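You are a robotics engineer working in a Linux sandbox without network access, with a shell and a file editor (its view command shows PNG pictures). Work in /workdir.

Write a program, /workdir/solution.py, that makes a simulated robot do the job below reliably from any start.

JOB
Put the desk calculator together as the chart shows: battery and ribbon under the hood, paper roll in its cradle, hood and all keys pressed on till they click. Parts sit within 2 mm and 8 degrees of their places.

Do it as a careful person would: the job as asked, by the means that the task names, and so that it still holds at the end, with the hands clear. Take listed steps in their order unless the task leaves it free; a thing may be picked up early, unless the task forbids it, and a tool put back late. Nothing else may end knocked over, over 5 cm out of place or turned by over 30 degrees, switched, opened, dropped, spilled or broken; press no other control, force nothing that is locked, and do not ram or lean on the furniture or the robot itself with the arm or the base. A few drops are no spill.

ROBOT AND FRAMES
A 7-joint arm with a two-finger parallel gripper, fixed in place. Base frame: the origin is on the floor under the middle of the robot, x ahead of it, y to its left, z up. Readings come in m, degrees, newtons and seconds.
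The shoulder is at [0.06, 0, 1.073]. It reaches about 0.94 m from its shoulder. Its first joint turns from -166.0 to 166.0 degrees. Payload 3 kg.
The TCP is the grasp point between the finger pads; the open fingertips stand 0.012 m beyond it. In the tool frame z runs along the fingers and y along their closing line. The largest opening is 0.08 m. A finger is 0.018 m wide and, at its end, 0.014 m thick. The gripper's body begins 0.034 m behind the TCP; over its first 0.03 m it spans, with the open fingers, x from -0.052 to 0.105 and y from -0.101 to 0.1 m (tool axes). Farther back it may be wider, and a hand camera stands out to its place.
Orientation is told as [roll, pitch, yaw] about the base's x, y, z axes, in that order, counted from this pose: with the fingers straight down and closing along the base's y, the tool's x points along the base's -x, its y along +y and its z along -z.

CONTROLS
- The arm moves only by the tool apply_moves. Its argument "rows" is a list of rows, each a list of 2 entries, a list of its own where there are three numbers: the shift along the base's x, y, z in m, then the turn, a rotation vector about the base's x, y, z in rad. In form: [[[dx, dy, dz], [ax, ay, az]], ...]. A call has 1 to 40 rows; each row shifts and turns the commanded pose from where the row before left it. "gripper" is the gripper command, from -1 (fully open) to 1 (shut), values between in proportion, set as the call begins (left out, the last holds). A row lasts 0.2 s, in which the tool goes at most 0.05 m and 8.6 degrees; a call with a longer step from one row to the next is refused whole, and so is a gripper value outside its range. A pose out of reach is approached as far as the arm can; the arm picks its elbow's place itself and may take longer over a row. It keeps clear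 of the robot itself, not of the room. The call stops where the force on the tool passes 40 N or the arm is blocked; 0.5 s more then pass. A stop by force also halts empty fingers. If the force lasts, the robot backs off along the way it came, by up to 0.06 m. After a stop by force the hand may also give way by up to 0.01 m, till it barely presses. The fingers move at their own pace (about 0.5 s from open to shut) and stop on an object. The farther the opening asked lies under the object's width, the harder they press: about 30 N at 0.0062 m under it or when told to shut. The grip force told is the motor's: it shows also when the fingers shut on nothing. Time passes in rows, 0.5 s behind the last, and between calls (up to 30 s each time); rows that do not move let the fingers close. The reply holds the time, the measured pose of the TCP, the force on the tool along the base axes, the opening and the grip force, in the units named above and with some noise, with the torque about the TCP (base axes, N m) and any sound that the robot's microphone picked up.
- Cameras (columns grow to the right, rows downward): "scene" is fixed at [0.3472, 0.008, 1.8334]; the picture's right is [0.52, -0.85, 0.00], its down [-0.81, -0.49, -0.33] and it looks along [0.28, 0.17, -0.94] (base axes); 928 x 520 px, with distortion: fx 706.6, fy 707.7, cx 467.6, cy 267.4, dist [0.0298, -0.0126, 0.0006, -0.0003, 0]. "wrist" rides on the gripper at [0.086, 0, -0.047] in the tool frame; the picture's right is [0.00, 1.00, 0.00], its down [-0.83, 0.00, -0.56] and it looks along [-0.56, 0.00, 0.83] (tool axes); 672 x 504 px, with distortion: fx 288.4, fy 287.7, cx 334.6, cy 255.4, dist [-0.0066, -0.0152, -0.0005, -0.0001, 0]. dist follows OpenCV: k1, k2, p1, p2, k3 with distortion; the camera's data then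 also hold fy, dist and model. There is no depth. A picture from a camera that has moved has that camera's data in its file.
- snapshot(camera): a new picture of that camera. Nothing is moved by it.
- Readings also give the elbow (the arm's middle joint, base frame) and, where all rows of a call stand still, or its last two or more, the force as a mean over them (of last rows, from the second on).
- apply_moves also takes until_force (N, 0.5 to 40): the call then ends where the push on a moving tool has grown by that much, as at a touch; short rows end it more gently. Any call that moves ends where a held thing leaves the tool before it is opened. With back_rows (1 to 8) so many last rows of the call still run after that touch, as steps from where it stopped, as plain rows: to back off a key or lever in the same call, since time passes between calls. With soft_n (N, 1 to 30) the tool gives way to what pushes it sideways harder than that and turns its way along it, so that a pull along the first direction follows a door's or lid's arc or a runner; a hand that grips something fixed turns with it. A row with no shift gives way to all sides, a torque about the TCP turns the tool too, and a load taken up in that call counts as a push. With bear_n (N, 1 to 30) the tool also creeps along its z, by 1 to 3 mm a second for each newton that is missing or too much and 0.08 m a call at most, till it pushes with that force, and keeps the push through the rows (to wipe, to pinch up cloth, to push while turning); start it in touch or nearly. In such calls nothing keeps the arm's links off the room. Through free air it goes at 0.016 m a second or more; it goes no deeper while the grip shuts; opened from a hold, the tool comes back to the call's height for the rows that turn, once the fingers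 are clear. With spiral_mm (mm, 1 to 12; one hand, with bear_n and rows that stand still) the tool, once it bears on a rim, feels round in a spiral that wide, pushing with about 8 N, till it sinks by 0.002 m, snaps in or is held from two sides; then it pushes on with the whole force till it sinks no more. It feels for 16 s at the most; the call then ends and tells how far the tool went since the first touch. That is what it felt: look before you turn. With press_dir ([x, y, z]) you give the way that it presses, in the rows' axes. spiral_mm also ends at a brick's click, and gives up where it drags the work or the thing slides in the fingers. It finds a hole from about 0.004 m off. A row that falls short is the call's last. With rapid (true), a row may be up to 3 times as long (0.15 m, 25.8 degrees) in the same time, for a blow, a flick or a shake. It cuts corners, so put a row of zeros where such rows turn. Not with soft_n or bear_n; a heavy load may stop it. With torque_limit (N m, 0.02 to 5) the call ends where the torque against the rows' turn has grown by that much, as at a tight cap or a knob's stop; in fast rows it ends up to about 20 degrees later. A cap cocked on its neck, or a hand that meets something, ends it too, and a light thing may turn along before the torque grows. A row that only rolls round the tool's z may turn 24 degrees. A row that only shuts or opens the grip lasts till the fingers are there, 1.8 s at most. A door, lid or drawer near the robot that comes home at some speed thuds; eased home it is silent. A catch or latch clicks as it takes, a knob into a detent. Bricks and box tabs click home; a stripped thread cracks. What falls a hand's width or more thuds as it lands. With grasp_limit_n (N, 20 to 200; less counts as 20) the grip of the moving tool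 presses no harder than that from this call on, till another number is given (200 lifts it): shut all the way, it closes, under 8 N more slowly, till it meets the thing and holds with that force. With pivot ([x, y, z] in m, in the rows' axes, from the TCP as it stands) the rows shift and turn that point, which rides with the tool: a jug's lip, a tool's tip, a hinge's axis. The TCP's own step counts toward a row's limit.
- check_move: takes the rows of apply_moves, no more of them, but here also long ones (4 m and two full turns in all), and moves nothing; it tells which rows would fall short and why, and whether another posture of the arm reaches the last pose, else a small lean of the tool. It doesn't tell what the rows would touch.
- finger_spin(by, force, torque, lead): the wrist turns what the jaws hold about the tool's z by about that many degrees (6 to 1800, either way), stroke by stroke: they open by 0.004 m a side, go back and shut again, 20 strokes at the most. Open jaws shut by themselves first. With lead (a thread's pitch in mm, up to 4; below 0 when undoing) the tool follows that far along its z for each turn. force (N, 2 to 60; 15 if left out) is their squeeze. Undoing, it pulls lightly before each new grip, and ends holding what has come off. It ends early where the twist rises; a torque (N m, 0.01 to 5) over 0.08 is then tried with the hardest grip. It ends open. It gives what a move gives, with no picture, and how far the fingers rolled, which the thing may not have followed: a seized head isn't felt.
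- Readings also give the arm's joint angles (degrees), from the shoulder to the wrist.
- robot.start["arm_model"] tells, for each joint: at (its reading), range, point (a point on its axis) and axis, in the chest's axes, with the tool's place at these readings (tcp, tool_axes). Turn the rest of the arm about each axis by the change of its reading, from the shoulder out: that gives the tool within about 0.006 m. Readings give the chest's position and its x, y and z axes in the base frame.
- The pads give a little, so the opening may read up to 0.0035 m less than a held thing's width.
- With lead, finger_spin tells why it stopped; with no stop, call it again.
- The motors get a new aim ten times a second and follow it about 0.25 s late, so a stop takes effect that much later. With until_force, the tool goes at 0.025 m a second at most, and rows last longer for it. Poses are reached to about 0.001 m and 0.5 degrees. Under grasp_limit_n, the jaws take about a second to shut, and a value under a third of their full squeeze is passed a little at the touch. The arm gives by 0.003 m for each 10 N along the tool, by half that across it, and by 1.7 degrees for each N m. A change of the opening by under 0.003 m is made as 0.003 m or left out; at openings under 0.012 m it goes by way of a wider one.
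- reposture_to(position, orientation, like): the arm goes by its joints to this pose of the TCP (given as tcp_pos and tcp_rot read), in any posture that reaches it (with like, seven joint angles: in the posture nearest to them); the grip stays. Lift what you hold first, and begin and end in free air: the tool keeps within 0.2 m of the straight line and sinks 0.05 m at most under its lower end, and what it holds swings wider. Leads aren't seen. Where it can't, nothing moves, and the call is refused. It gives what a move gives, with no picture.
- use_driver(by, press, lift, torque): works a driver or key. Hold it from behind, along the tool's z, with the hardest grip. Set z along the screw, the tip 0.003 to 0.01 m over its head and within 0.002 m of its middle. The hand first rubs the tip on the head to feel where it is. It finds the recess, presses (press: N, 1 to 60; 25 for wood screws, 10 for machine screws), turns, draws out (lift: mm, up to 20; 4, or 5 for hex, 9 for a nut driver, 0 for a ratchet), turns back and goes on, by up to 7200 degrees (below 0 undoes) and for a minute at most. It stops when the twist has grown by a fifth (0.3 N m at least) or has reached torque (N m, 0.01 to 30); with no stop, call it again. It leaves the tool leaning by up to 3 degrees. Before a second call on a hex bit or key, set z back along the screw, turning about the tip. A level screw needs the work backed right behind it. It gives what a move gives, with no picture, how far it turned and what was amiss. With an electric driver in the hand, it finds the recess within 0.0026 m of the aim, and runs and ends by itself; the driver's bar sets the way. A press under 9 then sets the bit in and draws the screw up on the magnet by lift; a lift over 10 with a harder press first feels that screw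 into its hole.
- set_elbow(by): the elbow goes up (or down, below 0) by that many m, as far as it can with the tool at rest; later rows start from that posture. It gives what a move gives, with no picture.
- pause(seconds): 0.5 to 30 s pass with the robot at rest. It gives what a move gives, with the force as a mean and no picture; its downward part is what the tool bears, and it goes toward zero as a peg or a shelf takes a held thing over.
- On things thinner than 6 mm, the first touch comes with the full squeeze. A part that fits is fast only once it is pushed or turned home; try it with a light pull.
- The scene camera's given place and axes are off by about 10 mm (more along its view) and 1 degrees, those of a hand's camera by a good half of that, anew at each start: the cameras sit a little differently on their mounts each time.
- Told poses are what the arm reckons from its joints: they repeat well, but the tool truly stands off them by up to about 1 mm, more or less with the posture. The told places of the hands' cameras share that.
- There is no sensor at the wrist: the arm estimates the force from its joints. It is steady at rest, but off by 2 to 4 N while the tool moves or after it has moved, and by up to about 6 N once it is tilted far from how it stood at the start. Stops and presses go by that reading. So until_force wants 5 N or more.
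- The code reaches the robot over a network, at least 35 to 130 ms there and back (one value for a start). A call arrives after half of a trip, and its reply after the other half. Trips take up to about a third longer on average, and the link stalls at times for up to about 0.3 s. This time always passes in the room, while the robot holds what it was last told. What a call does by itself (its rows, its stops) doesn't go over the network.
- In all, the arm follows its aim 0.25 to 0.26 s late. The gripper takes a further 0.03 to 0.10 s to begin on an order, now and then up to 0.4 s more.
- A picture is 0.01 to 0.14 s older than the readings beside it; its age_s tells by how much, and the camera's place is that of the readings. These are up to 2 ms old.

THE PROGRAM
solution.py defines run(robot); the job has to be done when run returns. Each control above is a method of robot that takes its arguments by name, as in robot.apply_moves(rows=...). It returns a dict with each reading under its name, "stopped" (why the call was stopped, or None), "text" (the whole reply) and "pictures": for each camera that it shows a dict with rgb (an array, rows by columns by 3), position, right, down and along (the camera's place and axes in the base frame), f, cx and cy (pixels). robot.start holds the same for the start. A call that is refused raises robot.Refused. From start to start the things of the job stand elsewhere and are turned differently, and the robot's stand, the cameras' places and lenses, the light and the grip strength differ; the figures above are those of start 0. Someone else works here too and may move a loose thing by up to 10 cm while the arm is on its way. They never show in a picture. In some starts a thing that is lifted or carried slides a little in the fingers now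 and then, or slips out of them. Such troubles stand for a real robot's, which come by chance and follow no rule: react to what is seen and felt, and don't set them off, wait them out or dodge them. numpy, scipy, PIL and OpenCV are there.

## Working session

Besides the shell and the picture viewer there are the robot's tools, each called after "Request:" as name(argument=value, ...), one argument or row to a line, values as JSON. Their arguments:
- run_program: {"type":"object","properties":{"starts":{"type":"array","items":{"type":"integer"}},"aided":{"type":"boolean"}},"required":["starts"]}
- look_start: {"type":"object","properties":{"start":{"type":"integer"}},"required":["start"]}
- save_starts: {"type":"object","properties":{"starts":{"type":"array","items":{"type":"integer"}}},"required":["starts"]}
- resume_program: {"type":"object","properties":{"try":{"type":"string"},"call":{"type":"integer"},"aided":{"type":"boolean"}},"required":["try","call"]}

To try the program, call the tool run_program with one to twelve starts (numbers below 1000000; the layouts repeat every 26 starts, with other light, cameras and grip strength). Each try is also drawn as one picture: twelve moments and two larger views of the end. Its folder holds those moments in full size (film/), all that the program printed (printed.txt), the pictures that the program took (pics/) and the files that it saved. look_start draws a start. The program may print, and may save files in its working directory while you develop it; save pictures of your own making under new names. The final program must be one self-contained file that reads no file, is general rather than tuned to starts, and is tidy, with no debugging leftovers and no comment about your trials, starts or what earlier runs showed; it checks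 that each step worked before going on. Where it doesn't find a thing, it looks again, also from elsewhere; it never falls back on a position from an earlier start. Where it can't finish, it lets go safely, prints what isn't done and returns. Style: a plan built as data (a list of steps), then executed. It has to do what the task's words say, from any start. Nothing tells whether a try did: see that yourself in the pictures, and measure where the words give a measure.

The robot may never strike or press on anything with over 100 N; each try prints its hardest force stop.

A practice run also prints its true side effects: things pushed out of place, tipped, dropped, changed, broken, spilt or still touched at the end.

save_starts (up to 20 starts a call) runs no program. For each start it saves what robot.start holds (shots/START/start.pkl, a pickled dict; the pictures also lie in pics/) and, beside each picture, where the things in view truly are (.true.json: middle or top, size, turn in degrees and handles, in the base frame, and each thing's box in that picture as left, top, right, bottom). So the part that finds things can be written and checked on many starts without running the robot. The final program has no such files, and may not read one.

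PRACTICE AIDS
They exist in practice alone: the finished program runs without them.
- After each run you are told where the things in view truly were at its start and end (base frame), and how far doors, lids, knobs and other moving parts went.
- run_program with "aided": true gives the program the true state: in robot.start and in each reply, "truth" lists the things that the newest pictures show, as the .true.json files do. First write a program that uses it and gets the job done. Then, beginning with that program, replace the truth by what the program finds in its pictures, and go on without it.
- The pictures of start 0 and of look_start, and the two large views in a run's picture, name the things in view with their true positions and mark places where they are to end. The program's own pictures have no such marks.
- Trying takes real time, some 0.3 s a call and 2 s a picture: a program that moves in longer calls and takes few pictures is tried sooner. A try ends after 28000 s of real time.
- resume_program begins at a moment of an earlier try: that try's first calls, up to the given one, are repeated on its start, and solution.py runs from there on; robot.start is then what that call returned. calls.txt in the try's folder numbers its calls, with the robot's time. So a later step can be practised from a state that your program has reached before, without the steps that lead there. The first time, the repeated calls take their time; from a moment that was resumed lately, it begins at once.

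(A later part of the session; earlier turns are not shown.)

View /tmp/a.png

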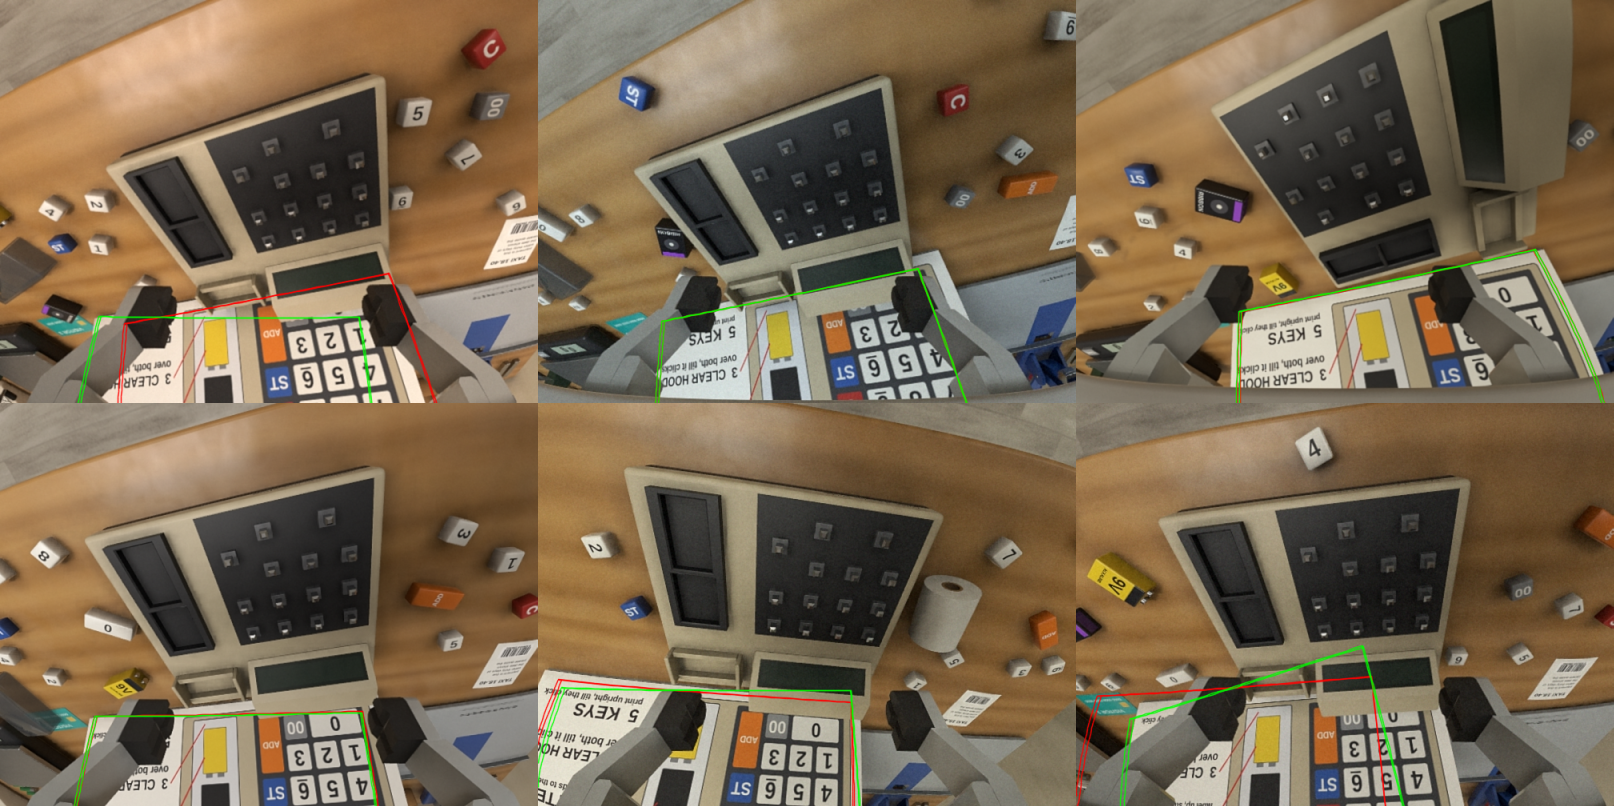

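```bash
cd /workdir && ls && wc -l src/*.py && cat mk.sh && ls dev && ls tries | tail -30
```

```text
__pycache__
dev
mk.sh
pics
runs
shots
solution.py
src
start0
   16 src/00_head.py
   97 src/10_geometry.py
   33 src/20_models.py
  148 src/25_parts.py
  133 src/30_picture.py
  118 src/35_edges.py
  121 src/40_sight.py
   96 src/45_strays.py
  175 src/50_arm.py
  275 src/60_desk.py
  426 src/70_job.py
   55 src/80_plan.py
 1693 total
#!/bin/sh
cd /workdir; cat src/*.py > solution.py; for f in "$@"; do cat $f >> solution.py; done; python3 -m py_compile solution.py
base.py
c1.py
c2.py
c3.py
d1.py
d2.py
e1.py
e2.py
e3.py
e4.py
e5.py
ed.py
exp1.py
exp2.py
exp3.py
exp4.py
exp5.py
g1.py
g2.py
g3.py
g4.py
g5.py
g6.py
g7.py
g8.py
g9.py
h1.py
h2.py
hooks.py
k1.py
kin.py
lib.py
m1.py
m2.py
mont.py
o1.py
p9.npy
r1.py
s1.py
sfm.py
strays.pkl
strokes.pkl
strokes.py
t1.py
t2.py
t3.py
t4.py
t5.py
t6.py
t7.py
t8.py
tops13.pkl
v1.py
v2.py
v3.py
v4.py
w1.py
w2.py
w3.py
x1.pyls: cannot access 'tries': No such file or directory
```

```bash
cd /workdir && cat src/00_head.py src/10_geometry.py src/20_models.py src/25_parts.py | cut -c1-220
```

```text
"""Put the desk calculator together as its chart shows."""

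from collections import Counter
from dataclasses import dataclass
from functools import lru_cache
from itertools import islice, product

import cv2
import numpy as np
from numpy.linalg import inv
from scipy.interpolate import CubicSpline
from scipy.ndimage import maximum_filter1d
from scipy.optimize import least_squares, minimize
from scipy.spatial import ConvexHull, Delaunay, cKDTree
from scipy.spatial.transform import Rotation
from scipy.special import ndtr

# ---------------------------------------------------------------- geometry

MM = 0.001
UP = np.array([0.0, 0.0, 1.0])


def pose(x=0.0, y=0.0, z=0.0, yaw=0.0, pitch=0.0, roll=0.0):
    """A 4 x 4 transform; the angles are in degrees."""
    result = np.eye(4)
    result[:3, :3] = Rotation.from_euler("xyz", [roll, pitch, yaw], degrees=True).as_matrix()
    result[:3, 3] = x, y, z
    return result


def twist(step):
    """The transform of a shift (m) and a rotation vector (rad)."""
    result = np.eye(4)
    result[:3, :3] = cv2.Rodrigues(np.array(step[3:], float))[0]
    result[:3, 3] = step[:3]
    return result


def untwist(transform):
    return np.r_[transform[:3, 3], Rotation.from_matrix(transform[:3, :3]).as_rotvec()]


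def carry(transform, points):
    return np.asarray(points) @ transform[:3, :3].T + transform[:3, 3]


def raised(transform, height):
    result = transform.copy()
    result[2, 3] += height
    return result


def yaw_of(transform):
    return np.degrees(np.arctan2(-transform[0, 1], transform[1, 1]))


def tilt_of(transform):
    return np.degrees(np.arccos(np.clip(transform[2, 2], -1, 1)))


def apart(a, b):
    """The level distance between two poses."""
    return np.linalg.norm(a[:2, 3] - b[:2, 3])


def tilt_and_turn(a, b):
    """The angle between two poses, in degrees."""
    return np.degrees(np.linalg.norm(untwist(inv(a) @ b)[3:]))


def unit(vectors):
    return vectors / (np.linalg.norm(vectors, axis=-1, keepdims=True) + 1e-12)


def normalised(values):
    return unit(values - values.mean(-1, keepdims=True))


def grid(*axes):
    return np.stack(np.meshgrid(*axes, indexing="ij"), -1).reshape(-1, len(axes))


class Box:
    """A box between two corners (mm) in a frame."""

    def __init__(self, low, high, frame=np.eye(4)):
        self.low, self.high, self.frame = np.array(low) * MM, np.array(high) * MM, frame

    def at(self, frame):
        return Box(self.low / MM, self.high / MM, frame @ self.frame)

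    def corners(self, inset=0.0):
        return carry(self.frame, grid(*zip(self.low + inset, self.high - inset)))

    def points(self, spacing):
        counts = np.ceil((self.high - self.low) / spacing).astype(int) + 1
        points = grid(*map(np.linspace, self.low, self.high, counts))
        return carry(self.frame, points[((points == self.low) | (points == self.high)).any(1)])

    def distance(self, points):
        """How far points lie outside the box; below zero inside."""
        local = carry(inv(self.frame), points)
        over = np.maximum(self.low - local, local - self.high)
        return np.linalg.norm(np.maximum(over, 0), axis=-1) + np.minimum(over.max(-1), 0)

    def hides(self, eye, points, margin=0.0):
        """Which points the box covers when they are seen from the eye."""
        start = carry(inv(self.frame), eye)
        way = carry(inv(self.frame), points) - start + 1e-12
        a, b = (self.low - margin - start) / way, (self.high + margin - start) / way
        enter, leave = np.minimum(a, b).max(-1), np.maximum(a, b).min(-1)
        return (enter < leave) & (enter < 1) & (leave > 0)

# ---------------------------------------------------------------- the robot and the fixed things (mm)

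SHOULDER = np.array([0.06, 0.0, 1.073])
FINGERS_DOWN = np.diag([-1.0, 1.0, -1.0, 1.0])
FINGERTIP = 12 * MM
FULL_OPENING = 80 * MM
HAND_BODY = [Box((-22, -102, -64), (22, 102, -34)), Box((-33, -104, -125), (33, 104, -64)),
             Box((-53, -26, -105), (0, 26, -34)), Box((66, -20, -80), (106, 20, -34)),
             Box((20, -10, -125), (90, 10, -65)), Box((-55, -55, -290), (55, 55, -125))]


def finger_boxes(opening):
    half = opening / 2 / MM
    steps = [(-6, 12, 9, 14.5), (-12, -6, 9, 18), (-18, -12, 9, 22), (-40, -18, 11, 26.5)]
    return [Box((-side, low, back), (side, high, front)) for back, front, side, thick in steps
            for low, high in ((half, half + thick), (-half - thick, -half))]


NOMINAL_DESK = 0.78
DECK = Box((-105, -102.5, 0), (105, 102.5, 36))
PLATE = Box((-98, -98, 36.5), (20, 20, 36.6))
STEM = [Box((-5, -5, -5), (5, 5, 0)), Box((-2, -2, 0), (2, 2, 9))]  # about the seat of its key
BAY = Box((43, -94, 36), (87, 14, 43.4))
DISPLAY = [Box((-98, 0, -21), (20, 42.5, 0), pose(0, 40 * MM, 36 * MM, roll=45)), Box((-98, 70, 36), (20, 98, 66))]
CRADLE = Box((32, 45, 36), (98, 86, 56))

CHART_LEAN = 60.0
CHART = Box((-206, 0, -6), (206, 298, 0), twist([0, 0, 0, np.radians(CHART_LEAN), 0, 0]))
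CHART_BERTH = Box((-212, 0, -6), (212, 304, 6), CHART.frame)
CHART_PRINT = [((-206, 0, 206, 298), 1.0), ((-192, 12, 54, 252), 0.6), ((-177, 188, -51, 231), 0.15),
               ((-26, 183, 42, 236), 1.0), ((-182, 18, -44, 155), 0.3), ((-177, 23, -83, 150), 0.75),
               ((-21, 18, 39, 153), 0.95), ((-9, 90, 26, 141), 0.15), ((-6, 28, 24, 79), 0.2)]

# ---------------------------------------------------------------- the parts (mm)

# Print as strokes: (contrast, width, "x,y x,y ... | ...") through points about the part's middle.
PRINT = {
    "7": [(-1, 1.6, "-2.6,5 2.5,4.9 | 2.4,4.2 -0.1,-0.2 -1.2,-3.7")],
    "8": [(-1, 1.5, "-0.1,5.1 2.2,4.2 2,2 -0.1,0.9 -2,2.2 -2,4.1 -0.1,5.1 | 0,0.9 1.9,0.2 2.6,-2.4 -0.1,-3.7 -2.5,-2.1 -1.7,0.2 0,0.9")],
    "9": [(-1, 1.4, "-0.1,5 2,4 2.2,1.3 0.1,0.1 -2.1,0.9 -2.1,3.9 -0.1,5 | 2.7,2.6 2.3,-1.9 -0.1,-3.6 -2.3,-2.7 | -2.2,-6 2.3,-5.9")],
    "C": [(1, 2.1, "3.5,3.4 0.9,4.8 -3.1,3.2 -3,-2.2 1.1,-3.8 3.6,-2.1")],
    "4": [(-1, 1.4, "1.6,4.8 1.6,-3.8 | 0.8,4.8 -3.2,-1 | -3.2,-1.6 3.1,-1.8")],
    "5": [(-1, 1.5, "2,4.9 -2.2,4.6 | -2.1,4.7 -2.3,0.8 | -2.3,0.8 1.6,0.9 2.5,-2.3 -0.1,-3.9 -2.4,-2.8")],
    "6": [(-1, 1.4, "0.4,1 2.1,0.2 2.4,-2.4 0.5,-3.9 -2,-2.9 -1.9,0 0.4,1 | -2.7,-1.1 -2.1,3.1 0.1,4.8 2.1,3.9 | -2.6,-6.2 2.6,-6.2")],
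    "ST": [(1, 1.4, "-1.2,3.4 -4.1,4.1 -5.8,2.3 -3.4,0.9 -0.8,-0.6 -2.6,-2.7 -6,-1.7 | 1.3,3.9 6.5,3.9 | 3.8,3.9 3.8,-2.6")],
    "1": [(-1, 1.6, "0.2,4.7 0.2,-3.8 | 0,4.8 -2.3,3.9 | -2.3,-3.9 2.5,-3.9")],
    "2": [(-1, 1.5, "-2.7,3.7 0,5 2.1,2.7 -0.5,-0.6 -2.8,-3 | -2.9,-3.6 2.3,-3.7")],
    "3": [(-1, 1.5, "-2.4,3.6 -0.5,4.7 2.3,3.5 0.6,0.3 | 0,0.6 2.6,-1.6 0.4,-4 -2.6,-2.6")],
    "ADD": [(1, 1.1, "-6.4,-0.9 -5.1,2.6 | -4.7,2.5 -3.3,-1 | -6,0.1 -3.8,-0.1 | -1.6,2.6 -1.7,-1.1 | -1.6,2.6 0.9,2.1 1.3,-0.4 -1.8,-1.1 | 3.2,2.5 3.1,-1 | 3.2,2.6 5.8,2 6,-0.5 3,-1")],
    "0": [(-1, 1.6, "0.1,4.9 2.3,3.1 2.1,-2 0.3,-3.7 -1.9,-2.4 -2.3,2.8 0.1,4.9")],
    "00": [(1, 1.6, "-3.6,4.3 -1.8,3 -1.7,-1.6 -3.6,-3.2 -5.7,-1.6 -5.6,3.1 -3.6,4.3 | 3.6,4.3 5.4,3.1 5.5,-1.6 3.6,-3.2 1.5,-1.6 1.7,3.1 3.6,4.3")],
    "battery": [(-1, 1.8, "-5.3,5.7 -3.3,4.3 -3.3,1.7 -5.2,0.4 -7.8,1 -8.1,4.5 -5.3,5.7 | -2.8,2.9 -3.2,-2 -5.8,-3.8 -8.1,-2.8 | 0.4,5.7 3.8,-3.6 | 8,5.6 4.7,-3.6"),
                (-1, 11, "-14,18 14,18"), (-0.3, 2.6, "-9.3,-12.1 9.3,-12.1")],
    "ribbon": [(0.16, 16, "0,1 0.1,1"), (0.4, 4.6, "0,1 0.1,1"), (1, 3.5, "-10.7,16.25 10.7,16.25"), (1, 3.5, "-10.7,19.75 10.7,19.75"), (0.2, 4, "-10,-15.5 10,-15.5")],
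    "hood": [(1, 54, "0,-34 0,34")],
    "roll": [(1, 50, "-7,0 7,0")],
}


def drawn(strokes, points, blur):
    """The shade of a print at points of its face."""
    flat, shade = points[:, :2] / MM, np.zeros(len(points))
    for contrast, width, paths in strokes:
        distance = np.full(len(points), np.inf)
        for path in paths.split("|"):
            knots = np.array([knot.split(",") for knot in path.split()], float)
            ends = "periodic" if (knots[0] == knots[-1]).all() else "natural"
            curve = CubicSpline(np.linspace(0, 1, len(knots)), knots, bc_type=ends)(np.linspace(0, 1, 80))
            distance = np.minimum(distance, cKDTree(curve).query(flat)[0])
        shade += contrast * (ndtr((width / 2 - distance) / blur) - ndtr((-width / 2 - distance) / blur))
    return shade


DISC = grid(np.arange(-8, 9), np.arange(-8, 9), [0])
DISC = DISC[np.linalg.norm(DISC, axis=1) < 8.3]
TURNS = np.arange(0, 360, 10)
# The turns that lay a part on each of its faces: upright, on a side, upside down.
FACES = [pose(), pose(roll=90), pose(roll=-90), pose(pitch=90), pose(pitch=-90), pose(roll=180)]


def face_of(frame):
    """The face that a part in this pose lies on."""
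    return int(np.argmax([face[2, :3] @ frame[2, :3] for face in FACES]))


class Part:
    """A part; its frame lies in the middle of its underside, and has the calculator's axes when it is seated."""
    printed = True
    tint = (0.2, 0.5, 0.3)    # the mix of red, green and blue that shows its print best, also under glare
    rounding = 1.5 * MM
    coarseness = 1.0          # mm between the points of the disc that it is recognised by
    turns = (0, 180)          # turns that leave its outline as it is
    slips = ()                # by how much a fit of its outline is apt to be off
    depths = (9 * MM, 9 * MM)  # how far the fingers reach down its sides, closing along its y and along its x
    closings = (90,)          # the hand's turns from which it can be seated
    entry = 8 * MM            # height over its seat from which it is guided
    rest = 0.0                # height at which it lies before it is pressed
    let_go = 2 * MM           # greatest height at which it may be let go
    play = 2 * MM             # how far it may slide in the fingers and still be seated
    clicks = False
    firmness = 10.0           # N
    plainness = 0.66          # the share of its outline that shows in any surroundings

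    def __init__(self, name, size, seat):
        self.name, self.size, self.seat = name, np.array(size) * MM, pose(*np.array(seat) * MM)
        self.height, self.middle = self.size[2], pose(z=self.size[2] / 2)
        self.box = Box((-size[0] / 2, -size[1] / 2, 0), (size[0] / 2, size[1] / 2, size[2]))
        self.skin = self.box.points(4 * MM)
        self.hull = self.corners()
        self.face = self.print_points()
        self.shades = drawn(PRINT[name], self.face, 0.6)
        disc = DISC * self.coarseness * MM
        self.templates = normalised(np.float32([drawn(PRINT[name], carry(pose(yaw=-turn), disc), 0.8 * self.coarseness)
                                                for turn in TURNS]))

    def corners(self):
        return self.box.corners(self.rounding)

    def print_points(self):
        x, y = self.size[:2] / 2 - 2 * MM
        return grid(np.linspace(-x, x, 19), np.linspace(-y, y, 31), [self.height])

    def lying_on(self, face):
        """The part's pose when it lies on that face over the origin, and its size along the axes then."""
        size = np.abs(FACES[face][:3, :3]) @ self.size
        return pose(z=size[2] / 2) @ FACES[face] @ inv(self.middle), size


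class Battery(Part):
    tint, coarseness = (0.3, 0.7, -0.9), 1.3


class Ribbon(Part):
    tint, coarseness = (0.56, -0.85, 0.59), 1.3


class Key(Part):
    depths = (5 * MM, 5 * MM)
    closings = (0, 90)
    entry, rest, let_go = 9 * MM, 1 * MM, 7 * MM
    clicks, firmness = True, 36.0

    def __init__(self, name, x, y, wide=18.7, long=18.7):
        super().__init__(name, (wide, long, 14.1), (x, y, 41))
        if wide == long:
            self.turns = (0, 90, 180, 270)

    def print_points(self):
        axis = np.linspace(-7.2, 7.2, 19) * MM
        return grid(axis, axis, [self.height])


class Hood(Part):
    printed, coarseness = False, 9.0
    slips = (pose(y=-9 * MM), pose(y=9 * MM))
    depths = (14 * MM, 14 * MM)
    rest, let_go = 1 * MM, 4 * MM
    clicks, firmness, plainness = True, 36.0, 0.53


class Roll(Part):
    printed, coarseness, rounding = False, 5.5, 0.0
    slips = (pose(yaw=45), pose(yaw=90), pose(yaw=135))
    depths = (28 * MM, 16 * MM)
    entry, let_go, play, firmness = 17 * MM, 4 * MM, 3 * MM, 0.0

    def corners(self):
        length, radius = self.size[:2] / 2
        return np.array([(end, radius * np.cos(angle), radius * (1 + np.sin(angle)))
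                         for end in (-length, length) for angle in np.radians(np.arange(0, 360, 10))])


# In the chart's order; the keys so that nearly each one has room for the fingers on two opposite sides.
PARTS = [Battery("battery", (26.4, 44.7, 17.9), (65, -66.7, 36.2)),
         Ribbon("ribbon", (29.4, 43.2, 17.9), (65, -13, 36.2)),
         Hood("hood", (50.7, 114.3, 26.7), (65, -40, 36)),
         Roll("roll", (57, 45, 45), (65, 66, 39.5)),
         Key("1", -81, -53), Key("2", -53, -53), Key("0", -67, -81, wide=46.7), Key("ADD", 3, -67, long=46.7),
         Key("00", -25, -81), Key("C", 3, 3), Key("9", -25, 3), Key("ST", 3, -25), Key("7", -81, 3),
         Key("8", -53, 3), Key("4", -81, -25), Key("6", -25, -25), Key("3", -25, -53), Key("5", -53, -25)]
```

```bash
cd /workdir && cat src/30_picture.py src/35_edges.py src/40_sight.py
```

```text
# ---------------------------------------------------------------- pictures

# Colour axes in which the desk's grain and shadows count for little.
OFF_WOOD = np.float32([[0.22, 0.17, 0.11], [-0.44, 0.0, 0.90], [-0.50, 0.83, -0.24]]).T


class Picture:
    """A picture with its camera; mount corrects the camera's told place."""

    def __init__(self, data, mount=np.eye(4), hand=()):
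        self.rgb = np.asarray(data["rgb"], np.float32)
        self.greyness = (self.rgb[..., 2] - self.rgb[..., 0]) / (self.rgb.sum(2) + 30)
        self.off_wood = self.rgb @ OFF_WOOD
        self.focus = np.array([data["f"], data.get("fy", data["f"])])
        self.centre = np.array([data["cx"], data["cy"]])
        self.lens = data.get("dist", np.zeros(5))
        self.told = np.eye(4)
        self.told[:3, :3] = Rotation.from_matrix(np.c_[data["right"], data["down"], data["along"]]).as_matrix()
        self.told[:3, 3] = data["position"]
        self.hand = hand
        self.remount(mount)

    def remount(self, mount):
        self.frame = self.told @ mount
        self.eye = self.frame[:3, 3]

    def project(self, points):
        """The pixels of points in the base frame; far outside the picture for those out of view."""
        local = (points - self.eye) @ self.frame[:3, :3]
        depth = np.maximum(local[..., 2], 1e-6)
        x, y = local[..., 0] / depth, local[..., 1] / depth
        k1, k2, p1, p2, k3 = self.lens
        r = np.minimum(x * x + y * y, 2.6)
        bend = 1 + r * (k1 + r * (k2 + r * k3)) + 2 * np.clip(p1 * y + p2 * x, -0.1, 0.1)
        return np.clip(np.stack([x * bend + p2 * r, y * bend + p1 * r], -1) * self.focus + self.centre, -9e3, 9e3)

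    def sees(self, points, covers=(), margin=1 * MM):
        """Which points are in the picture, and covered neither by the hand nor by the given boxes."""
        pixels = self.project(points)
        seen = ((pixels > 4) & (pixels < np.array(self.rgb.shape[1::-1]) - 5)).all(-1)
        for box in [*self.hand, *covers]:
            seen[seen] = ~box.hides(self.eye, points[seen], margin)
        return seen

    def read(self, image, points):
        return interpolate(image, self.project(points))


def interpolate(image, pixels):
    """The values of an image between its pixels."""
    pixels = np.clip(pixels, 0, np.array(image.shape[1::-1]) - 1.001)
    column, row = pixels[..., 0].astype(int), pixels[..., 1].astype(int)
    a, b = (pixels[..., 0] - column).astype(np.float32), (pixels[..., 1] - row).astype(np.float32)
    if image.ndim == 3:
        a, b = a[..., None], b[..., None]
    return ((image[row, column] * (1 - a) + image[row, column + 1] * a) * (1 - b)
            + (image[row + 1, column] * (1 - a) + image[row + 1, column + 1] * a) * b)


def blurred(image, sigma):
    return cv2.GaussianBlur(image, (0, 0), sigma)


def search(picture, image, pattern, centre, reach, step, yaws, covers=()):
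    """Slide and turn a pattern of points and values over the desk; gives the best correlation and its pose."""
    points, values = pattern
    half, rim = int(reach / step), int(np.linalg.norm(points[:, :2], axis=1).max() / step) + 1
    axis = np.arange(-half - rim, half + rim + 1) * step
    heights, layer_of = np.unique(points[:, 2], return_inverse=True)
    layers = []
    for height in heights:
        floor = centre + grid(axis, axis, [height])
        seen = picture.sees(floor, covers)
        layer = picture.read(image, floor)
        layer[~seen] = layer[seen].mean() if seen.any() else 0
        layers.append(layer.reshape(len(axis), len(axis)))
    squares = [layer * layer for layer in layers]
    weights, size = normalised(values).astype(np.float32), 2 * half + 1
    floor_variance = len(points) * (0.15 * image.std()) ** 2
    best = (-1.0, None)
    for yaw in yaws:
        total, square, match = np.zeros((3, size, size), np.float32)
        cells = np.round(carry(pose(yaw=yaw), points)[:, :2] / step).astype(int) + rim
        for (i, j), k, weight in zip(cells, layer_of, weights):
            window = np.s_[i:i + size, j:j + size]
            total += layers[k][window]
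            square += squares[k][window]
            match += layers[k][window] * weight
        score = match / np.sqrt(np.maximum(square - total * total / len(points), 0) + floor_variance)
        i, j = np.unravel_index(score.argmax(), score.shape)
        if score[i, j] > best[0]:
            best = (float(score[i, j]), pose(*(centre + [(i - half) * step, (j - half) * step, 0]), yaw))
    return best


def polish(pictures, images, pattern, start, covers=()):
    """Move a pattern on the desk to where it correlates best with several pictures."""
    points, values = pattern
    seen = [picture.sees(carry(start, points), covers) for picture in pictures]
    used = [(picture, image, points[s], normalised(values[s]), s.mean())
            for picture, image, s in zip(pictures, images, seen) if s.mean() > 0.3]
    if not used:
        return 0.0, start

    def moved(p):
        return start @ pose(p[0] * MM, p[1] * MM, 0, p[2])

    def misfit(p):
        scores = [normalised(picture.read(image, carry(moved(p), own))) @ wanted
                  for picture, image, own, wanted, _ in used]
        return -np.average(scores, weights=[entry[-1] for entry in used])

    options = {"initial_simplex": np.r_[np.zeros((1, 3)), 4 * np.eye(3)], "xatol": 0.1, "fatol": 1e-3}
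    result = minimize(misfit, np.zeros(3), method="Nelder-Mead", options=options)
    return -result.fun, moved(result.x)


def calculator_pattern(covered=()):
    """The light deck with its dark key plate and bay, without the places that parts cover."""
    points = grid(np.arange(-101.5, 103, 7), np.arange(-100, 36, 7), [37]) * MM
    for box in covered:
        points = points[box.distance(points) > 9 * MM]
    return points, 1.0 - ((PLATE.distance(points) < 1 * MM) | (BAY.distance(points) < 0))


def chart_pattern():
    """The chart's print, with a border of darker surroundings."""
    flat = grid(np.arange(-231, 232, 14), np.arange(7, 325, 16), [0])
    values = np.full(len(flat), 0.3)
    for (left, bottom, right, top), value in CHART_PRINT:
        values[((flat[:, :2] > (left, bottom)) & (flat[:, :2] < (right, top))).all(1)] = value
    return carry(CHART.frame, flat * MM), values

# ---------------------------------------------------------------- exact fits


@dataclass
class Edges:
    """Points on a thing's outline (in its own frame), and where a picture shows them."""
    picture: Picture
    points: np.ndarray
    pixels: np.ndarray
    normals: np.ndarray
    expected: int

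    def misfit(self, frame):
        return ((self.picture.project(carry(frame, self.points)) - self.pixels) * self.normals).sum(1)


def along(start, end, spacing, skip):
    length = np.linalg.norm(end - start)
    count = int((length - 2 * skip) / spacing)
    return start + unit(end - start) * np.linspace(skip, length - skip, max(count, 0))[:, None]


def outline(picture, frame, corners, rounding, spacing):
    """Points, tangents and outward directions on the outline of a convex thing with rounded edges."""
    eye = carry(inv(frame), picture.eye)
    local = carry(inv(picture.frame) @ frame, corners)
    flat = local[:, :2] / np.maximum(local[:, 2:], 1e-3)
    ring = corners[cv2.convexHull(flat.astype(np.float32), returnPoints=False)[:, 0]]
    found = []
    for start, end in zip(ring, np.roll(ring, -1, 0)):
        outward = unit(np.cross(end - start, start - eye))
        outward *= np.sign(outward @ (start - corners.mean(0)))
        points = along(start, end, spacing, spacing / 2) if np.linalg.norm(end - start) > 2 * spacing else [(start + end) / 2]
        found += [(point + rounding * outward, unit(end - start), outward) for point in points]
    return np.array(found).reshape(-1, 3, 3).transpose(1, 0, 2)


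def find_edges(picture, image, frame, rim, reach, covers=(), least=8.0):
    """Look across an expected outline for the strongest step: in a grey image, dark inside to light outside."""
    points, tangents, outward = rim
    seen = picture.sees(carry(frame, points), covers)
    points, tangents, outward = points[seen], tangents[seen], outward[seen]
    pixels = picture.project(carry(frame, points))
    tangent = unit(picture.project(carry(frame, points + tangents * MM / 10)) - pixels)
    normal = tangent[:, ::-1] * [-1, 1]
    normal *= np.sign(((picture.project(carry(frame, points + outward * MM / 10)) - pixels) * normal).sum(1))[:, None]
    offsets = np.arange(-reach - 1, reach + 1.01, 0.25)
    line = pixels[:, None] + normal[:, None] * offsets[:, None]
    profile = sum(interpolate(image, line + side * tangent[:, None]) for side in (-1.2, 0, 1.2)) / 3
    slope, offsets = profile[:, 8:] - profile[:, :-8], offsets[4:-4]
    strength = np.linalg.norm(slope, axis=2) if image.ndim == 3 else np.maximum(slope, 0)
    peak = (strength[:, 1:-1] >= strength[:, :-2]) & (strength[:, 1:-1] >= strength[:, 2:])
    merit = peak * strength[:, 1:-1] * np.exp(-0.5 * (offsets[1:-1] / reach) ** 2)
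    index, best = np.arange(len(points)), merit.argmax(1) + 1
    around = np.clip(best[:, None] + np.arange(-4, 5), 0, len(offsets) - 1)
    crest = np.maximum(strength[index[:, None], around] - 0.7 * strength[index, best][:, None], 0) + 1e-9
    offset = (crest * offsets[around]).sum(1) / crest.sum(1)
    good = merit[index, best - 1] > least
    return Edges(picture, points[good], (pixels + normal * offset[:, None])[good], normal[good], len(points))


def softened(misfit, scale):
    """Residuals whose squares grow only slowly for outliers."""
    return np.sign(misfit) * np.sqrt(np.log1p((misfit / scale) ** 2))


def agreement(edges, frame):
    """The share of the expected edge points that lie where the pose has them, and their number."""
    hits = sum(int((np.abs(e.misfit(frame)) < 1.0).sum()) for e in edges)
    return hits / max(sum(e.expected for e in edges), 1), hits


def calculator_edges(picture, frame, reach, covered, covers=()):
    """The dark outlines of the key plate and, while it is bare, of the bay."""
    covers = [box.at(frame) for box in (*covered, *DISPLAY, CRADLE)] + list(covers)
    red = picture.rgb[..., 0]
    plate = outline(picture, frame, PLATE.corners(), 0, 4 * MM)
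    edges = [find_edges(picture, red, frame, plate, reach, covers + [BAY.at(frame)], 14)]
    if not any(box.distance(BAY.corners()).max() < 1 * MM for box in covered):
        edges.append(find_edges(picture, red, frame, outline(picture, frame, BAY.corners(), 0, 6 * MM), reach, covers, 14))
    return edges


def fit_calculator(pictures, start, covered=(), covers=(), reaches=(8, 4, 2)):
    """The calculator's pose from its edges; also the share and number of edge points that agree."""
    step, leeway = np.zeros(6), np.array([0.02, 0.02, 0.001, 0.001, 0.001, 0.1])
    for reach in reaches:
        edges = [e for p in pictures for e in calculator_edges(p, start @ twist(step), reach, covered, covers)]

        def residuals(p):
            misfit = np.concatenate([e.misfit(start @ twist(p)) for e in edges])
            return np.r_[softened(misfit, reach / 4), p / leeway]

        step = least_squares(residuals, step, x_scale=leeway, max_nfev=25).x
    frame = start @ twist(step)
    return (frame, *agreement(edges, frame))


def fit_mount(pictures, starts, mount):
    """How the hand's camera really sits, and the calculator's pose, from several views of the calculator."""
    leeway = np.r_[[0.01] * 3, [0.02] * 3, 0.05, 0.05, 0.0005, 0.1]
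    edges = [calculator_edges(picture, frame, 2, ()) for picture, frame in zip(pictures, starts)]
    x, y, yaw = *starts[0][:2, 3], yaw_of(starts[0])

    def frame_of(p):
        return pose(x + p[6], y + p[7], NOMINAL_DESK + p[8], yaw + np.degrees(p[9]))

    def residuals(p):
        for picture in pictures:
            picture.remount(twist(p[:6]))
        return np.concatenate([e.misfit(frame_of(p)) for own in edges for e in own])

    found = np.r_[untwist(mount), np.zeros(4)]
    for scale in (8, 2, 0.6):
        found = least_squares(lambda p: np.r_[softened(residuals(p), scale) / 3, p / leeway], found, x_scale=leeway).x
    spread = np.median(np.abs(residuals(found)))
    return twist(found[:6]), frame_of(found), spread

# ---------------------------------------------------------------- finding the parts

ON_DESK = np.array([0.01, 0.01, 0.0005, 0.003, 0.003, 0.3])
ON_SEAT = np.array([0.005, 0.005, 0.0005, 0.02, 0.02, 0.1])
WIDE_REACHES = (14, 8, 4, 2, 1.5)


@dataclass
class Sighting:
    part: Part
    frame: np.ndarray
    score: float


def propose(picture, parts, covers, desk):
    """Poses on the desk at which a picture looks like one of the parts, the likeliest first."""
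    found, middle = [], picture.eye[:2] + 0.1 * unit(picture.frame[:2, 2])
    for kind in {type(part) for part in parts}:
        group = [part for part in parts if type(part) is kind]
        step, level = kind.coarseness * MM, desk + group[0].height * (1 if kind.printed else 0.5)
        axis = np.arange(-0.22 - 9 * step, 0.22 + 9 * step, step)
        floor = grid(middle[0] + axis, middle[1] + axis, [level])
        image = picture.rgb @ np.float32(kind.tint) if kind.printed else picture.greyness
        layer = blurred(picture.read(image, floor).reshape(len(axis), -1), 0.5)
        mean = cv2.blur(layer, (11, 11))
        spread = np.sqrt(np.maximum(cv2.blur(layer * layer, (11, 11)) - mean * mean, 0))
        cells = np.argwhere(spread[8:-8, 8:-8] > (0.09 * mean[8:-8, 8:-8] + 2 if kind.printed else 0.005)) + 8
        places = floor.reshape(len(axis), -1, 3)[tuple(cells.T)]
        seen = picture.sees(places, covers) & (np.linalg.norm(places[:, :2] - picture.eye[:2], axis=1) < 0.27)
        cells, places = cells[seen], places[seen]
        patches = normalised(layer[cells[:, :1] + DISC[:, 0], cells[:, 1:] + DISC[:, 1]])
        for part in group if len(cells) else []:
            match = patches @ part.templates.T
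            best = match.max(1)
            for _ in range(3):
                k = best.argmax()
                if best[k] > 0.6:
                    found.append(Sighting(part, pose(*places[k, :2], desk, TURNS[match[k].argmax()]), float(best[k])))
                best[np.linalg.norm(places - places[k], axis=1) < part.size.min()] = 0
    return sorted(found, key=lambda sighting: -sighting.score)


class Print:
    """A part's print as one picture should show it, apart from the uneven light on its face."""

    def __init__(self, picture, part, frame, covers):
        seen = picture.sees(carry(frame, part.face), covers)
        self.picture, self.points, self.visible = picture, part.face[seen], seen.mean() > 0.5
        self.image = picture.rgb @ np.float32(part.tint)
        if self.visible:
            x, y = self.points[:, :2].T / MM
            self.light = np.linalg.qr(np.c_[np.ones(len(x)), x, y, x * x, x * y, y * y])[0]
            self.wanted = self.evened(part.shades[seen])

    def evened(self, shades):
        return unit(shades - self.light @ (shades @ self.light))

    def shown(self, frame):
        return self.evened(self.picture.read(self.image, carry(frame, self.points)))


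def print_match(pictures, part, frame, covers=()):
    """How well the pictures show the part's print at this pose; glare in one of them counts for little."""
    prints = [Print(picture, part, frame, covers) for picture in pictures]
    matches = [own.shown(frame) @ own.wanted for own in prints if own.visible] or [0.0]
    return (np.mean(matches) + max(matches)) / 2


def fit_part(pictures, part, start, covers=(), leeway=ON_DESK, reaches=(5, 2.5, 1.5), with_print=True):
    """The pose that fits a part's outline and print best, and the share of its outline that agrees."""
    prints = [Print(picture, part, start, covers) for picture in pictures if part.printed and with_print]
    step, leeway = np.zeros(7), np.r_[leeway, 0.4]  # the last unknown: by how many pixels blur swells the outline
    widths = np.minimum(leeway, [0.1 * MM] * 3 + [0.005] * 3 + [0.1])
    for reach in reaches:
        frame = start @ twist(step[:6])
        edges = [find_edges(picture, picture.off_wood, frame,
                            outline(picture, frame, part.hull, part.rounding, part.size.sum() / 30), reach, covers)
                 for picture in pictures]

        def residuals(p):
            moved = start @ twist(p[:6])
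            outlines = [softened(e.misfit(moved) + p[6], max(reach / 4, 0.5)) for e in edges]
            shades = [8 * (own.shown(moved) - own.wanted) for own in prints if own.visible]
            return np.concatenate([*outlines, *shades, p / leeway])

        def slopes(p):
            here = residuals(p)
            return np.stack([(residuals(p + change) - here) / change.sum() for change in np.diag(widths)], 1)

        step = least_squares(residuals, step, slopes, x_scale=leeway, max_nfev=8, xtol=1e-3).x
    frame = start @ twist(step[:6])
    return frame, agreement(edges, frame)[0]


def best_views(pictures, part, frame, covers, count=3):
    """The nearest pictures that show most of the part."""
    good = [picture for picture in pictures if picture.sees(carry(frame, part.hull), covers).mean() > 0.6]
    return sorted(good, key=lambda picture: np.linalg.norm(picture.eye - frame[:3, 3]))[:count]


def examine(pictures, part, frame, covers):
    """Fit a part near a rough pose, read which one it is and how it is turned, and score the fit."""
    views = best_views(pictures, part, frame, covers)
    if not views:
        return Sighting(part, frame, 0.0)
    if not part.printed:
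        fits = [fit_part(views, part, frame, covers, reaches=WIDE_REACHES)]
        fits += [fit_part(views, part, fits[0][0] @ slip, covers, reaches=WIDE_REACHES) for slip in part.slips]
        return Sighting(part, *max(fits, key=lambda fit: fit[1]))

    def match(option):
        return print_match(views, *option, covers)

    if not isinstance(part, Key):
        _, frame = max(((part, frame @ pose(yaw=turn)) for turn in TURNS), key=match)
    frame, _ = fit_part(views, part, frame, covers, reaches=(5, 2.5), with_print=False)
    alike = [other for other in PARTS if (other.size == part.size).all()]
    part, frame = max(((other, frame @ pose(yaw=turn)) for other in alike for turn in part.turns), key=match)
    frame, share = fit_part(views, part, frame, covers, reaches=(2.5, 1.5))
    return Sighting(part, frame, np.sqrt(max(match((part, frame)), 0) * share))
```

```bash
cd /workdir && cat src/45_strays.py src/50_arm.py
```

```text
# ---------------------------------------------------------------- finding a part that lies anyhow

CUBE_TURNS = [twist(np.r_[0, 0, 0, turn]) for turn in Rotation.create_group("O").as_rotvec()]
ANYHOW = np.array([0.01, 0.01, 0.01, 0.2, 0.2, 0.2])
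DIRECTIONS = 8


def edge_maps(picture):
    """For each of several directions, how clearly an edge runs that way near each pixel."""
    image = blurred(picture.off_wood, 0.9)
    dx, dy = cv2.Sobel(image, -1, 1, 0) / 8, cv2.Sobel(image, -1, 0, 1) / 8
    across = np.array([np.linalg.norm(dy * np.cos(angle) - dx * np.sin(angle), axis=2)
                       for angle in np.arange(DIRECTIONS) * np.pi / DIRECTIONS], np.float32)
    ceiling = cv2.dilate(across.max(0), np.ones((5, 5))) + 1.5
    clearness = np.maximum(across - 1.2 * np.roll(across, DIRECTIONS // 2, 0), 0) / ceiling
    return np.array([blurred(cv2.dilate(layer, np.ones((3, 3))), 1.5) for layer in clearness])


@lru_cache(maxsize=None)
def edge_pieces(part):
    """Short pieces of a part's edges: their places from its middle, their spans, and the faces on either side."""
    hull, pieces = ConvexHull(part.hull), []
    normals = hull.equations[:, :3]
    for (face, corner), other in np.ndenumerate(hull.neighbors):
        if face < other and normals[face] @ normals[other] < 0.999:
            start, end = part.hull[np.delete(hull.simplices[face], corner)]
            count = int(8 * np.linalg.norm(end - start) / part.size.sum()) + 1
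            first = start + part.rounding * unit(normals[face] + normals[other]) - part.middle[:3, 3]
            pieces += [(first + (end - start) * (k + 0.5) / count, (end - start) / count, normals[face], normals[other])
                       for k in range(count)]
    return np.array(pieces).transpose(1, 0, 2)


def outline_scores(picture, maps, part, turn, middles):
    """How well the picture's edges follow the outline of the turned part, for many places of its middle."""
    places, spans, left, right = edge_pieces(part) @ turn[:3, :3].T
    to_eye = picture.eye - middles
    on_outline = (to_eye @ left.T > (places * left).sum(1)) != (to_eye @ right.T > (places * right).sum(1))
    which, piece = np.nonzero(on_outline)
    ends = [picture.project(middles[which] + (places + side * spans)[piece]) for side in (-0.5, 0.5)]
    run = ends[1] - ends[0]
    column, row = np.clip((ends[0] + ends[1]) / 2 + 0.5, 0, np.array(maps.shape[:0:-1]) - 1).astype(int).T
    direction = np.round(np.arctan2(run[:, 1], run[:, 0]) * DIRECTIONS / np.pi).astype(int) % DIRECTIONS
    length = np.hypot(*run.T)
    return np.bincount(which, maps[direction, row, column] * length) / np.bincount(which, length)


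def sweep(pictures, part, resting_places, covers):
    """The poses at which the part's outline fits the pictures best; resting_places gives middles for a height."""
    maps, found = [edge_maps(picture) for picture in pictures], []
    kinds = {round(part.lying_on(face)[1][2], 4): FACES[face] for face in (3, 1, 0)}
    for height, way_up in kinds.items():
        middles = resting_places(height)
        seen = np.array([picture.sees(middles + UP * height / 2, covers, 0)
                         & (np.linalg.norm(middles - picture.eye, axis=1) < 0.36) for picture in pictures])
        middles, seen = middles[seen.sum(0) > 1], seen[:, seen.sum(0) > 1]
        sides = np.abs(way_up[:2, :3]) @ part.size
        for yaw in np.linspace(0, 90 if np.ptp(sides) < MM else 180, int(np.clip(sides.sum() / MM / 3.5, 6, 30)), False):
            turn = pose(yaw=yaw) @ way_up
            total, count = np.full(len(middles), 0.3), np.ones(len(middles))
            for picture, own_maps, own in zip(pictures, maps, seen):
                own = own & (total / count > 0.27)
                total[own] += outline_scores(picture, own_maps, part, turn, middles[own])
                count[own] += 1
            scores = total / count
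            found += [Sighting(part, pose(*middles[k]) @ turn @ inv(part.middle), scores[k]) for k in np.argsort(-scores)[:30]]
    best = []
    for guess in sorted(found, key=lambda sighting: -sighting.score):
        rivals = [other for other in best if apart(other.frame @ part.middle, guess.frame @ part.middle) < part.size.min() / 2]
        if len(rivals) < 2 and all(abs(tilt_of(other.frame) - tilt_of(guess.frame)) > 45 for other in rivals):
            best.append(guess)
        if len(best) == 20:
            break
    return best


def fit_anyhow(pictures, part, frame, covers):
    """Fit a part in any attitude, and tell by its print which way round it lies."""
    views = best_views(pictures, part, frame, covers, 5)
    if len(views) < 2:
        return Sighting(part, frame, 0.0)
    frame, share = max((fit_part(views, part, frame, covers, ANYHOW, reaches, with_print=False)
                        for reaches in ((4, 2.5, 1.5), (8, 5, 2.5, 1.5))), key=lambda fit: fit[1])
    options = [frame @ part.middle @ turn @ inv(part.middle) for turn in CUBE_TURNS
               if np.allclose(np.abs(turn[:3, :3]) @ part.size, part.size)]

    def merit(option):
        if not part.printed:
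            return option[2, 2]
        face = carry(option, part.face)
        facing = [view for view in views
                  if unit(view.eye - face.mean(0)) @ option[:3, 2] > 0.25 and view.sees(face, covers).mean() > 0.7]
        return print_match(facing, part, option, covers) if facing else 0.45

    return Sighting(part, max(options, key=merit), share)

# ---------------------------------------------------------------- the arm

ROW_DECIMALS = 4  # the robot takes a row no finer than this


class Trouble(Exception):
    """A step did not go as planned."""


class Missing(Trouble):
    """A part is nowhere to be seen."""


def azimuth(point):
    return np.degrees(np.arctan2(point[1] - SHOULDER[1], point[0] - SHOULDER[0]))


def hand_at(point, yaw, pitch=0.0):
    """A tool pose with the fingers down, then leant about their closing line."""
    return pose(*point, yaw, pitch) @ FINGERS_DOWN


def lean_of(tool):
    """The rotation vector that tips the fingers from straight down to where they point."""
    return unit(np.cross(-UP, tool[:3, 2])) * np.arccos(np.clip(-tool[2, 2], -1, 1))


def heading(tool):
    return yaw_of(twist(np.r_[0, 0, 0, -lean_of(tool)]) @ tool)


def wrist_turn(tool):
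    """The tool's heading counted from the arm's own direction, within the last joint's sweep."""
    return (heading(tool) - azimuth(tool[:3, 3]) + 135) % 360 - 135


def reachable(tool):
    flange = carry(tool, [0, 0, -0.207]) - SHOULDER
    sideways = unit(flange - tool[:3, 2] * (flange @ tool[:3, 2]))
    return 0.24 < np.linalg.norm(flange - 0.088 * sideways) < 0.712 and -105 < wrist_turn(tool) < 195


def way(start, goal, stride=0.04):
    """Tool poses on the straight line to the goal, turning the way that the wrist allows."""
    swing = (azimuth(goal[:3, 3]) - azimuth(start[:3, 3]) + 180) % 360 - 180
    turn = wrist_turn(goal) - wrist_turn(start) + swing
    first, last = np.r_[start[:3, 3], lean_of(start)], np.r_[goal[:3, 3], lean_of(goal)]
    shift, tip = np.linalg.norm((last - first).reshape(2, 3), axis=1)
    count = int(max(shift / stride, np.hypot(turn, np.degrees(tip)) / 7.5)) + 1
    return [twist(first + (last - first) * s) @ hand_at((0, 0, 0), heading(start) + turn * s)
            for s in np.arange(1, count + 1) / count]


class Arm:
    """The robot's controls, in terms of tool poses; aim is the pose that the robot was last told.

    A touch shifts the robot's aim; doubt weighs what is not known of it against the scatter of a reached pose.
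    """

    def __init__(self, robot):
        self.robot, self.state, self.mount, self.clicked = robot, robot.start, np.eye(4), False
        self.aim, self.doubt = self.tool, 1.0

    @property
    def tool(self):
        result = pose(*self.state["tcp_pos"])
        result[:3, :3] = Rotation.from_euler("xyz", self.state["tcp_rot"], degrees=True).as_matrix()
        return result @ FINGERS_DOWN

    @property
    def opening(self):
        return self.state["width"]

    @property
    def force(self):
        return np.array(self.state.get("mean force", self.state["force"]))

    def follow(self, path, opening=None, **options):
        """One call of the robot, with a row for each pose; gives why it was stopped, if it was."""
        rows, told = [], self.aim
        for there in path:
            shift = np.round(there[:3, 3] - told[:3, 3], ROW_DECIMALS)
            turn = np.round(Rotation.from_matrix(there[:3, :3] @ told[:3, :3].T).as_rotvec(), ROW_DECIMALS)
            rows.append([shift.tolist(), turn.tolist()])
            told = pose(*shift + told[:3, 3]) @ twist(np.r_[0, 0, 0, turn]) @ pose(*-told[:3, 3]) @ told
        if opening is not None:
            options["gripper"] = float(np.clip(1 - 2 * opening / FULL_OPENING, -1, 1))
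        try:
            self.state = self.robot.apply_moves(rows=rows, **options)
        except self.robot.Refused as refusal:
            raise Trouble(f"a move was refused: {refusal}")
        self.clicked |= any(sound in str(self.state.get("heard", "")) for sound in ("snap", "click"))
        stopped = self.state["stopped"]
        if not stopped:
            self.aim = told
        elif "row's line" in stopped:
            nearest = min(path, key=lambda there: np.linalg.norm(there[:3, 3] - self.tool[:3, 3]))
            self.aim, self.doubt = raised(nearest, self.tool[2, 3] - nearest[2, 3]), 2.0
        else:
            self.aim, self.doubt = self.tool, 1.0
        return stopped

    def path(self, goals, stride):
        poses = [self.aim]
        for goal in goals:
            if np.abs(goal - poses[-1]).max() > 1e-4:
                poses += way(poses[-1], goal, stride)
        return poses[1:] or poses

    def move(self, *goals, opening=None, stride=0.04, settle=1):
        """Go through the poses in free air and come to rest."""
        path = self.path(goals, stride)
        for _ in range(3):
            self.pass_through(path + path[-1:] * settle, opening)
            error = untwist(inv(self.aim) @ self.tool)
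            miss = np.linalg.norm(error[:3])
            if miss < 2.5 * MM:
                self.doubt /= 1 + self.doubt
                self.aim = self.aim @ twist(self.doubt * error)
                return
            self.pass_through([self.aim] * 2)
            self.aim, self.doubt = self.tool, 1.0
            if miss > 12 * MM:
                break
            path = self.path(goals[-1:], stride)
        raise Trouble("the arm fell short of a pose")

    def pass_through(self, path, opening=None):
        for first in range(0, len(path), 40):
            stopped = self.follow(path[first:first + 40], opening)
            if stopped:
                raise Trouble(f"a move was stopped: {stopped}")

    def feel(self, goal, force=7.0, stride=3 * MM):
        """Go gently to the pose, or till something is touched; gives the height that is left."""
        path = self.path([goal], stride)[:39]
        self.follow(path + path[-1:], until_force=force)
        return self.tool[2, 3] - goal[2, 3]

    def feel_round(self):
        """Bear lightly on what is touched and circle till the held thing sinks in."""
        self.follow([self.aim] * 3, bear_n=6, spiral_mm=3)
        self.aim, self.doubt = self.tool, 1.0

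    def bear_down(self, depth, side_force):
        """Push on by so much, yielding to what pushes the tool sideways."""
        path = self.path([pose(*side_force * 0.1 * MM, -depth) @ self.aim], 1.1 * MM)
        return self.follow(path + path[-1:] * 2)

    @property
    def askew(self):
        """Whether the elbow has wandered so far sideways that joints may run out of travel."""
        return abs(self.state["joint angles"][2]) > 30

    def straighten(self):
        """Bring the elbow back over the shoulder, with the tool ending where it is."""
        like = [azimuth(self.aim[:3, 3]), 10, 0, self.state["joint angles"][3], 0, 55, -wrist_turn(self.aim)]
        try:
            self.state = self.robot.reposture_to(position=self.state["tcp_pos"], orientation=self.state["tcp_rot"],
                                                 like=[float(angle) for angle in like])
        except self.robot.Refused as refusal:
            raise Trouble(f"a change of posture was refused: {refusal}")
        self.aim, self.doubt = self.tool, 1.0

    def set_opening(self, opening):
        self.follow([self.aim], opening)

    def look(self):
        data = self.robot.snapshot(camera="wrist")["pictures"]["wrist"]
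        hand = finger_boxes(self.opening + 1 * MM) + HAND_BODY[:1]
        return Picture(data, self.mount, [box.at(self.tool) for box in hand])

    def overview(self):
        return Picture(self.robot.snapshot(camera="scene")["pictures"]["scene"])
```

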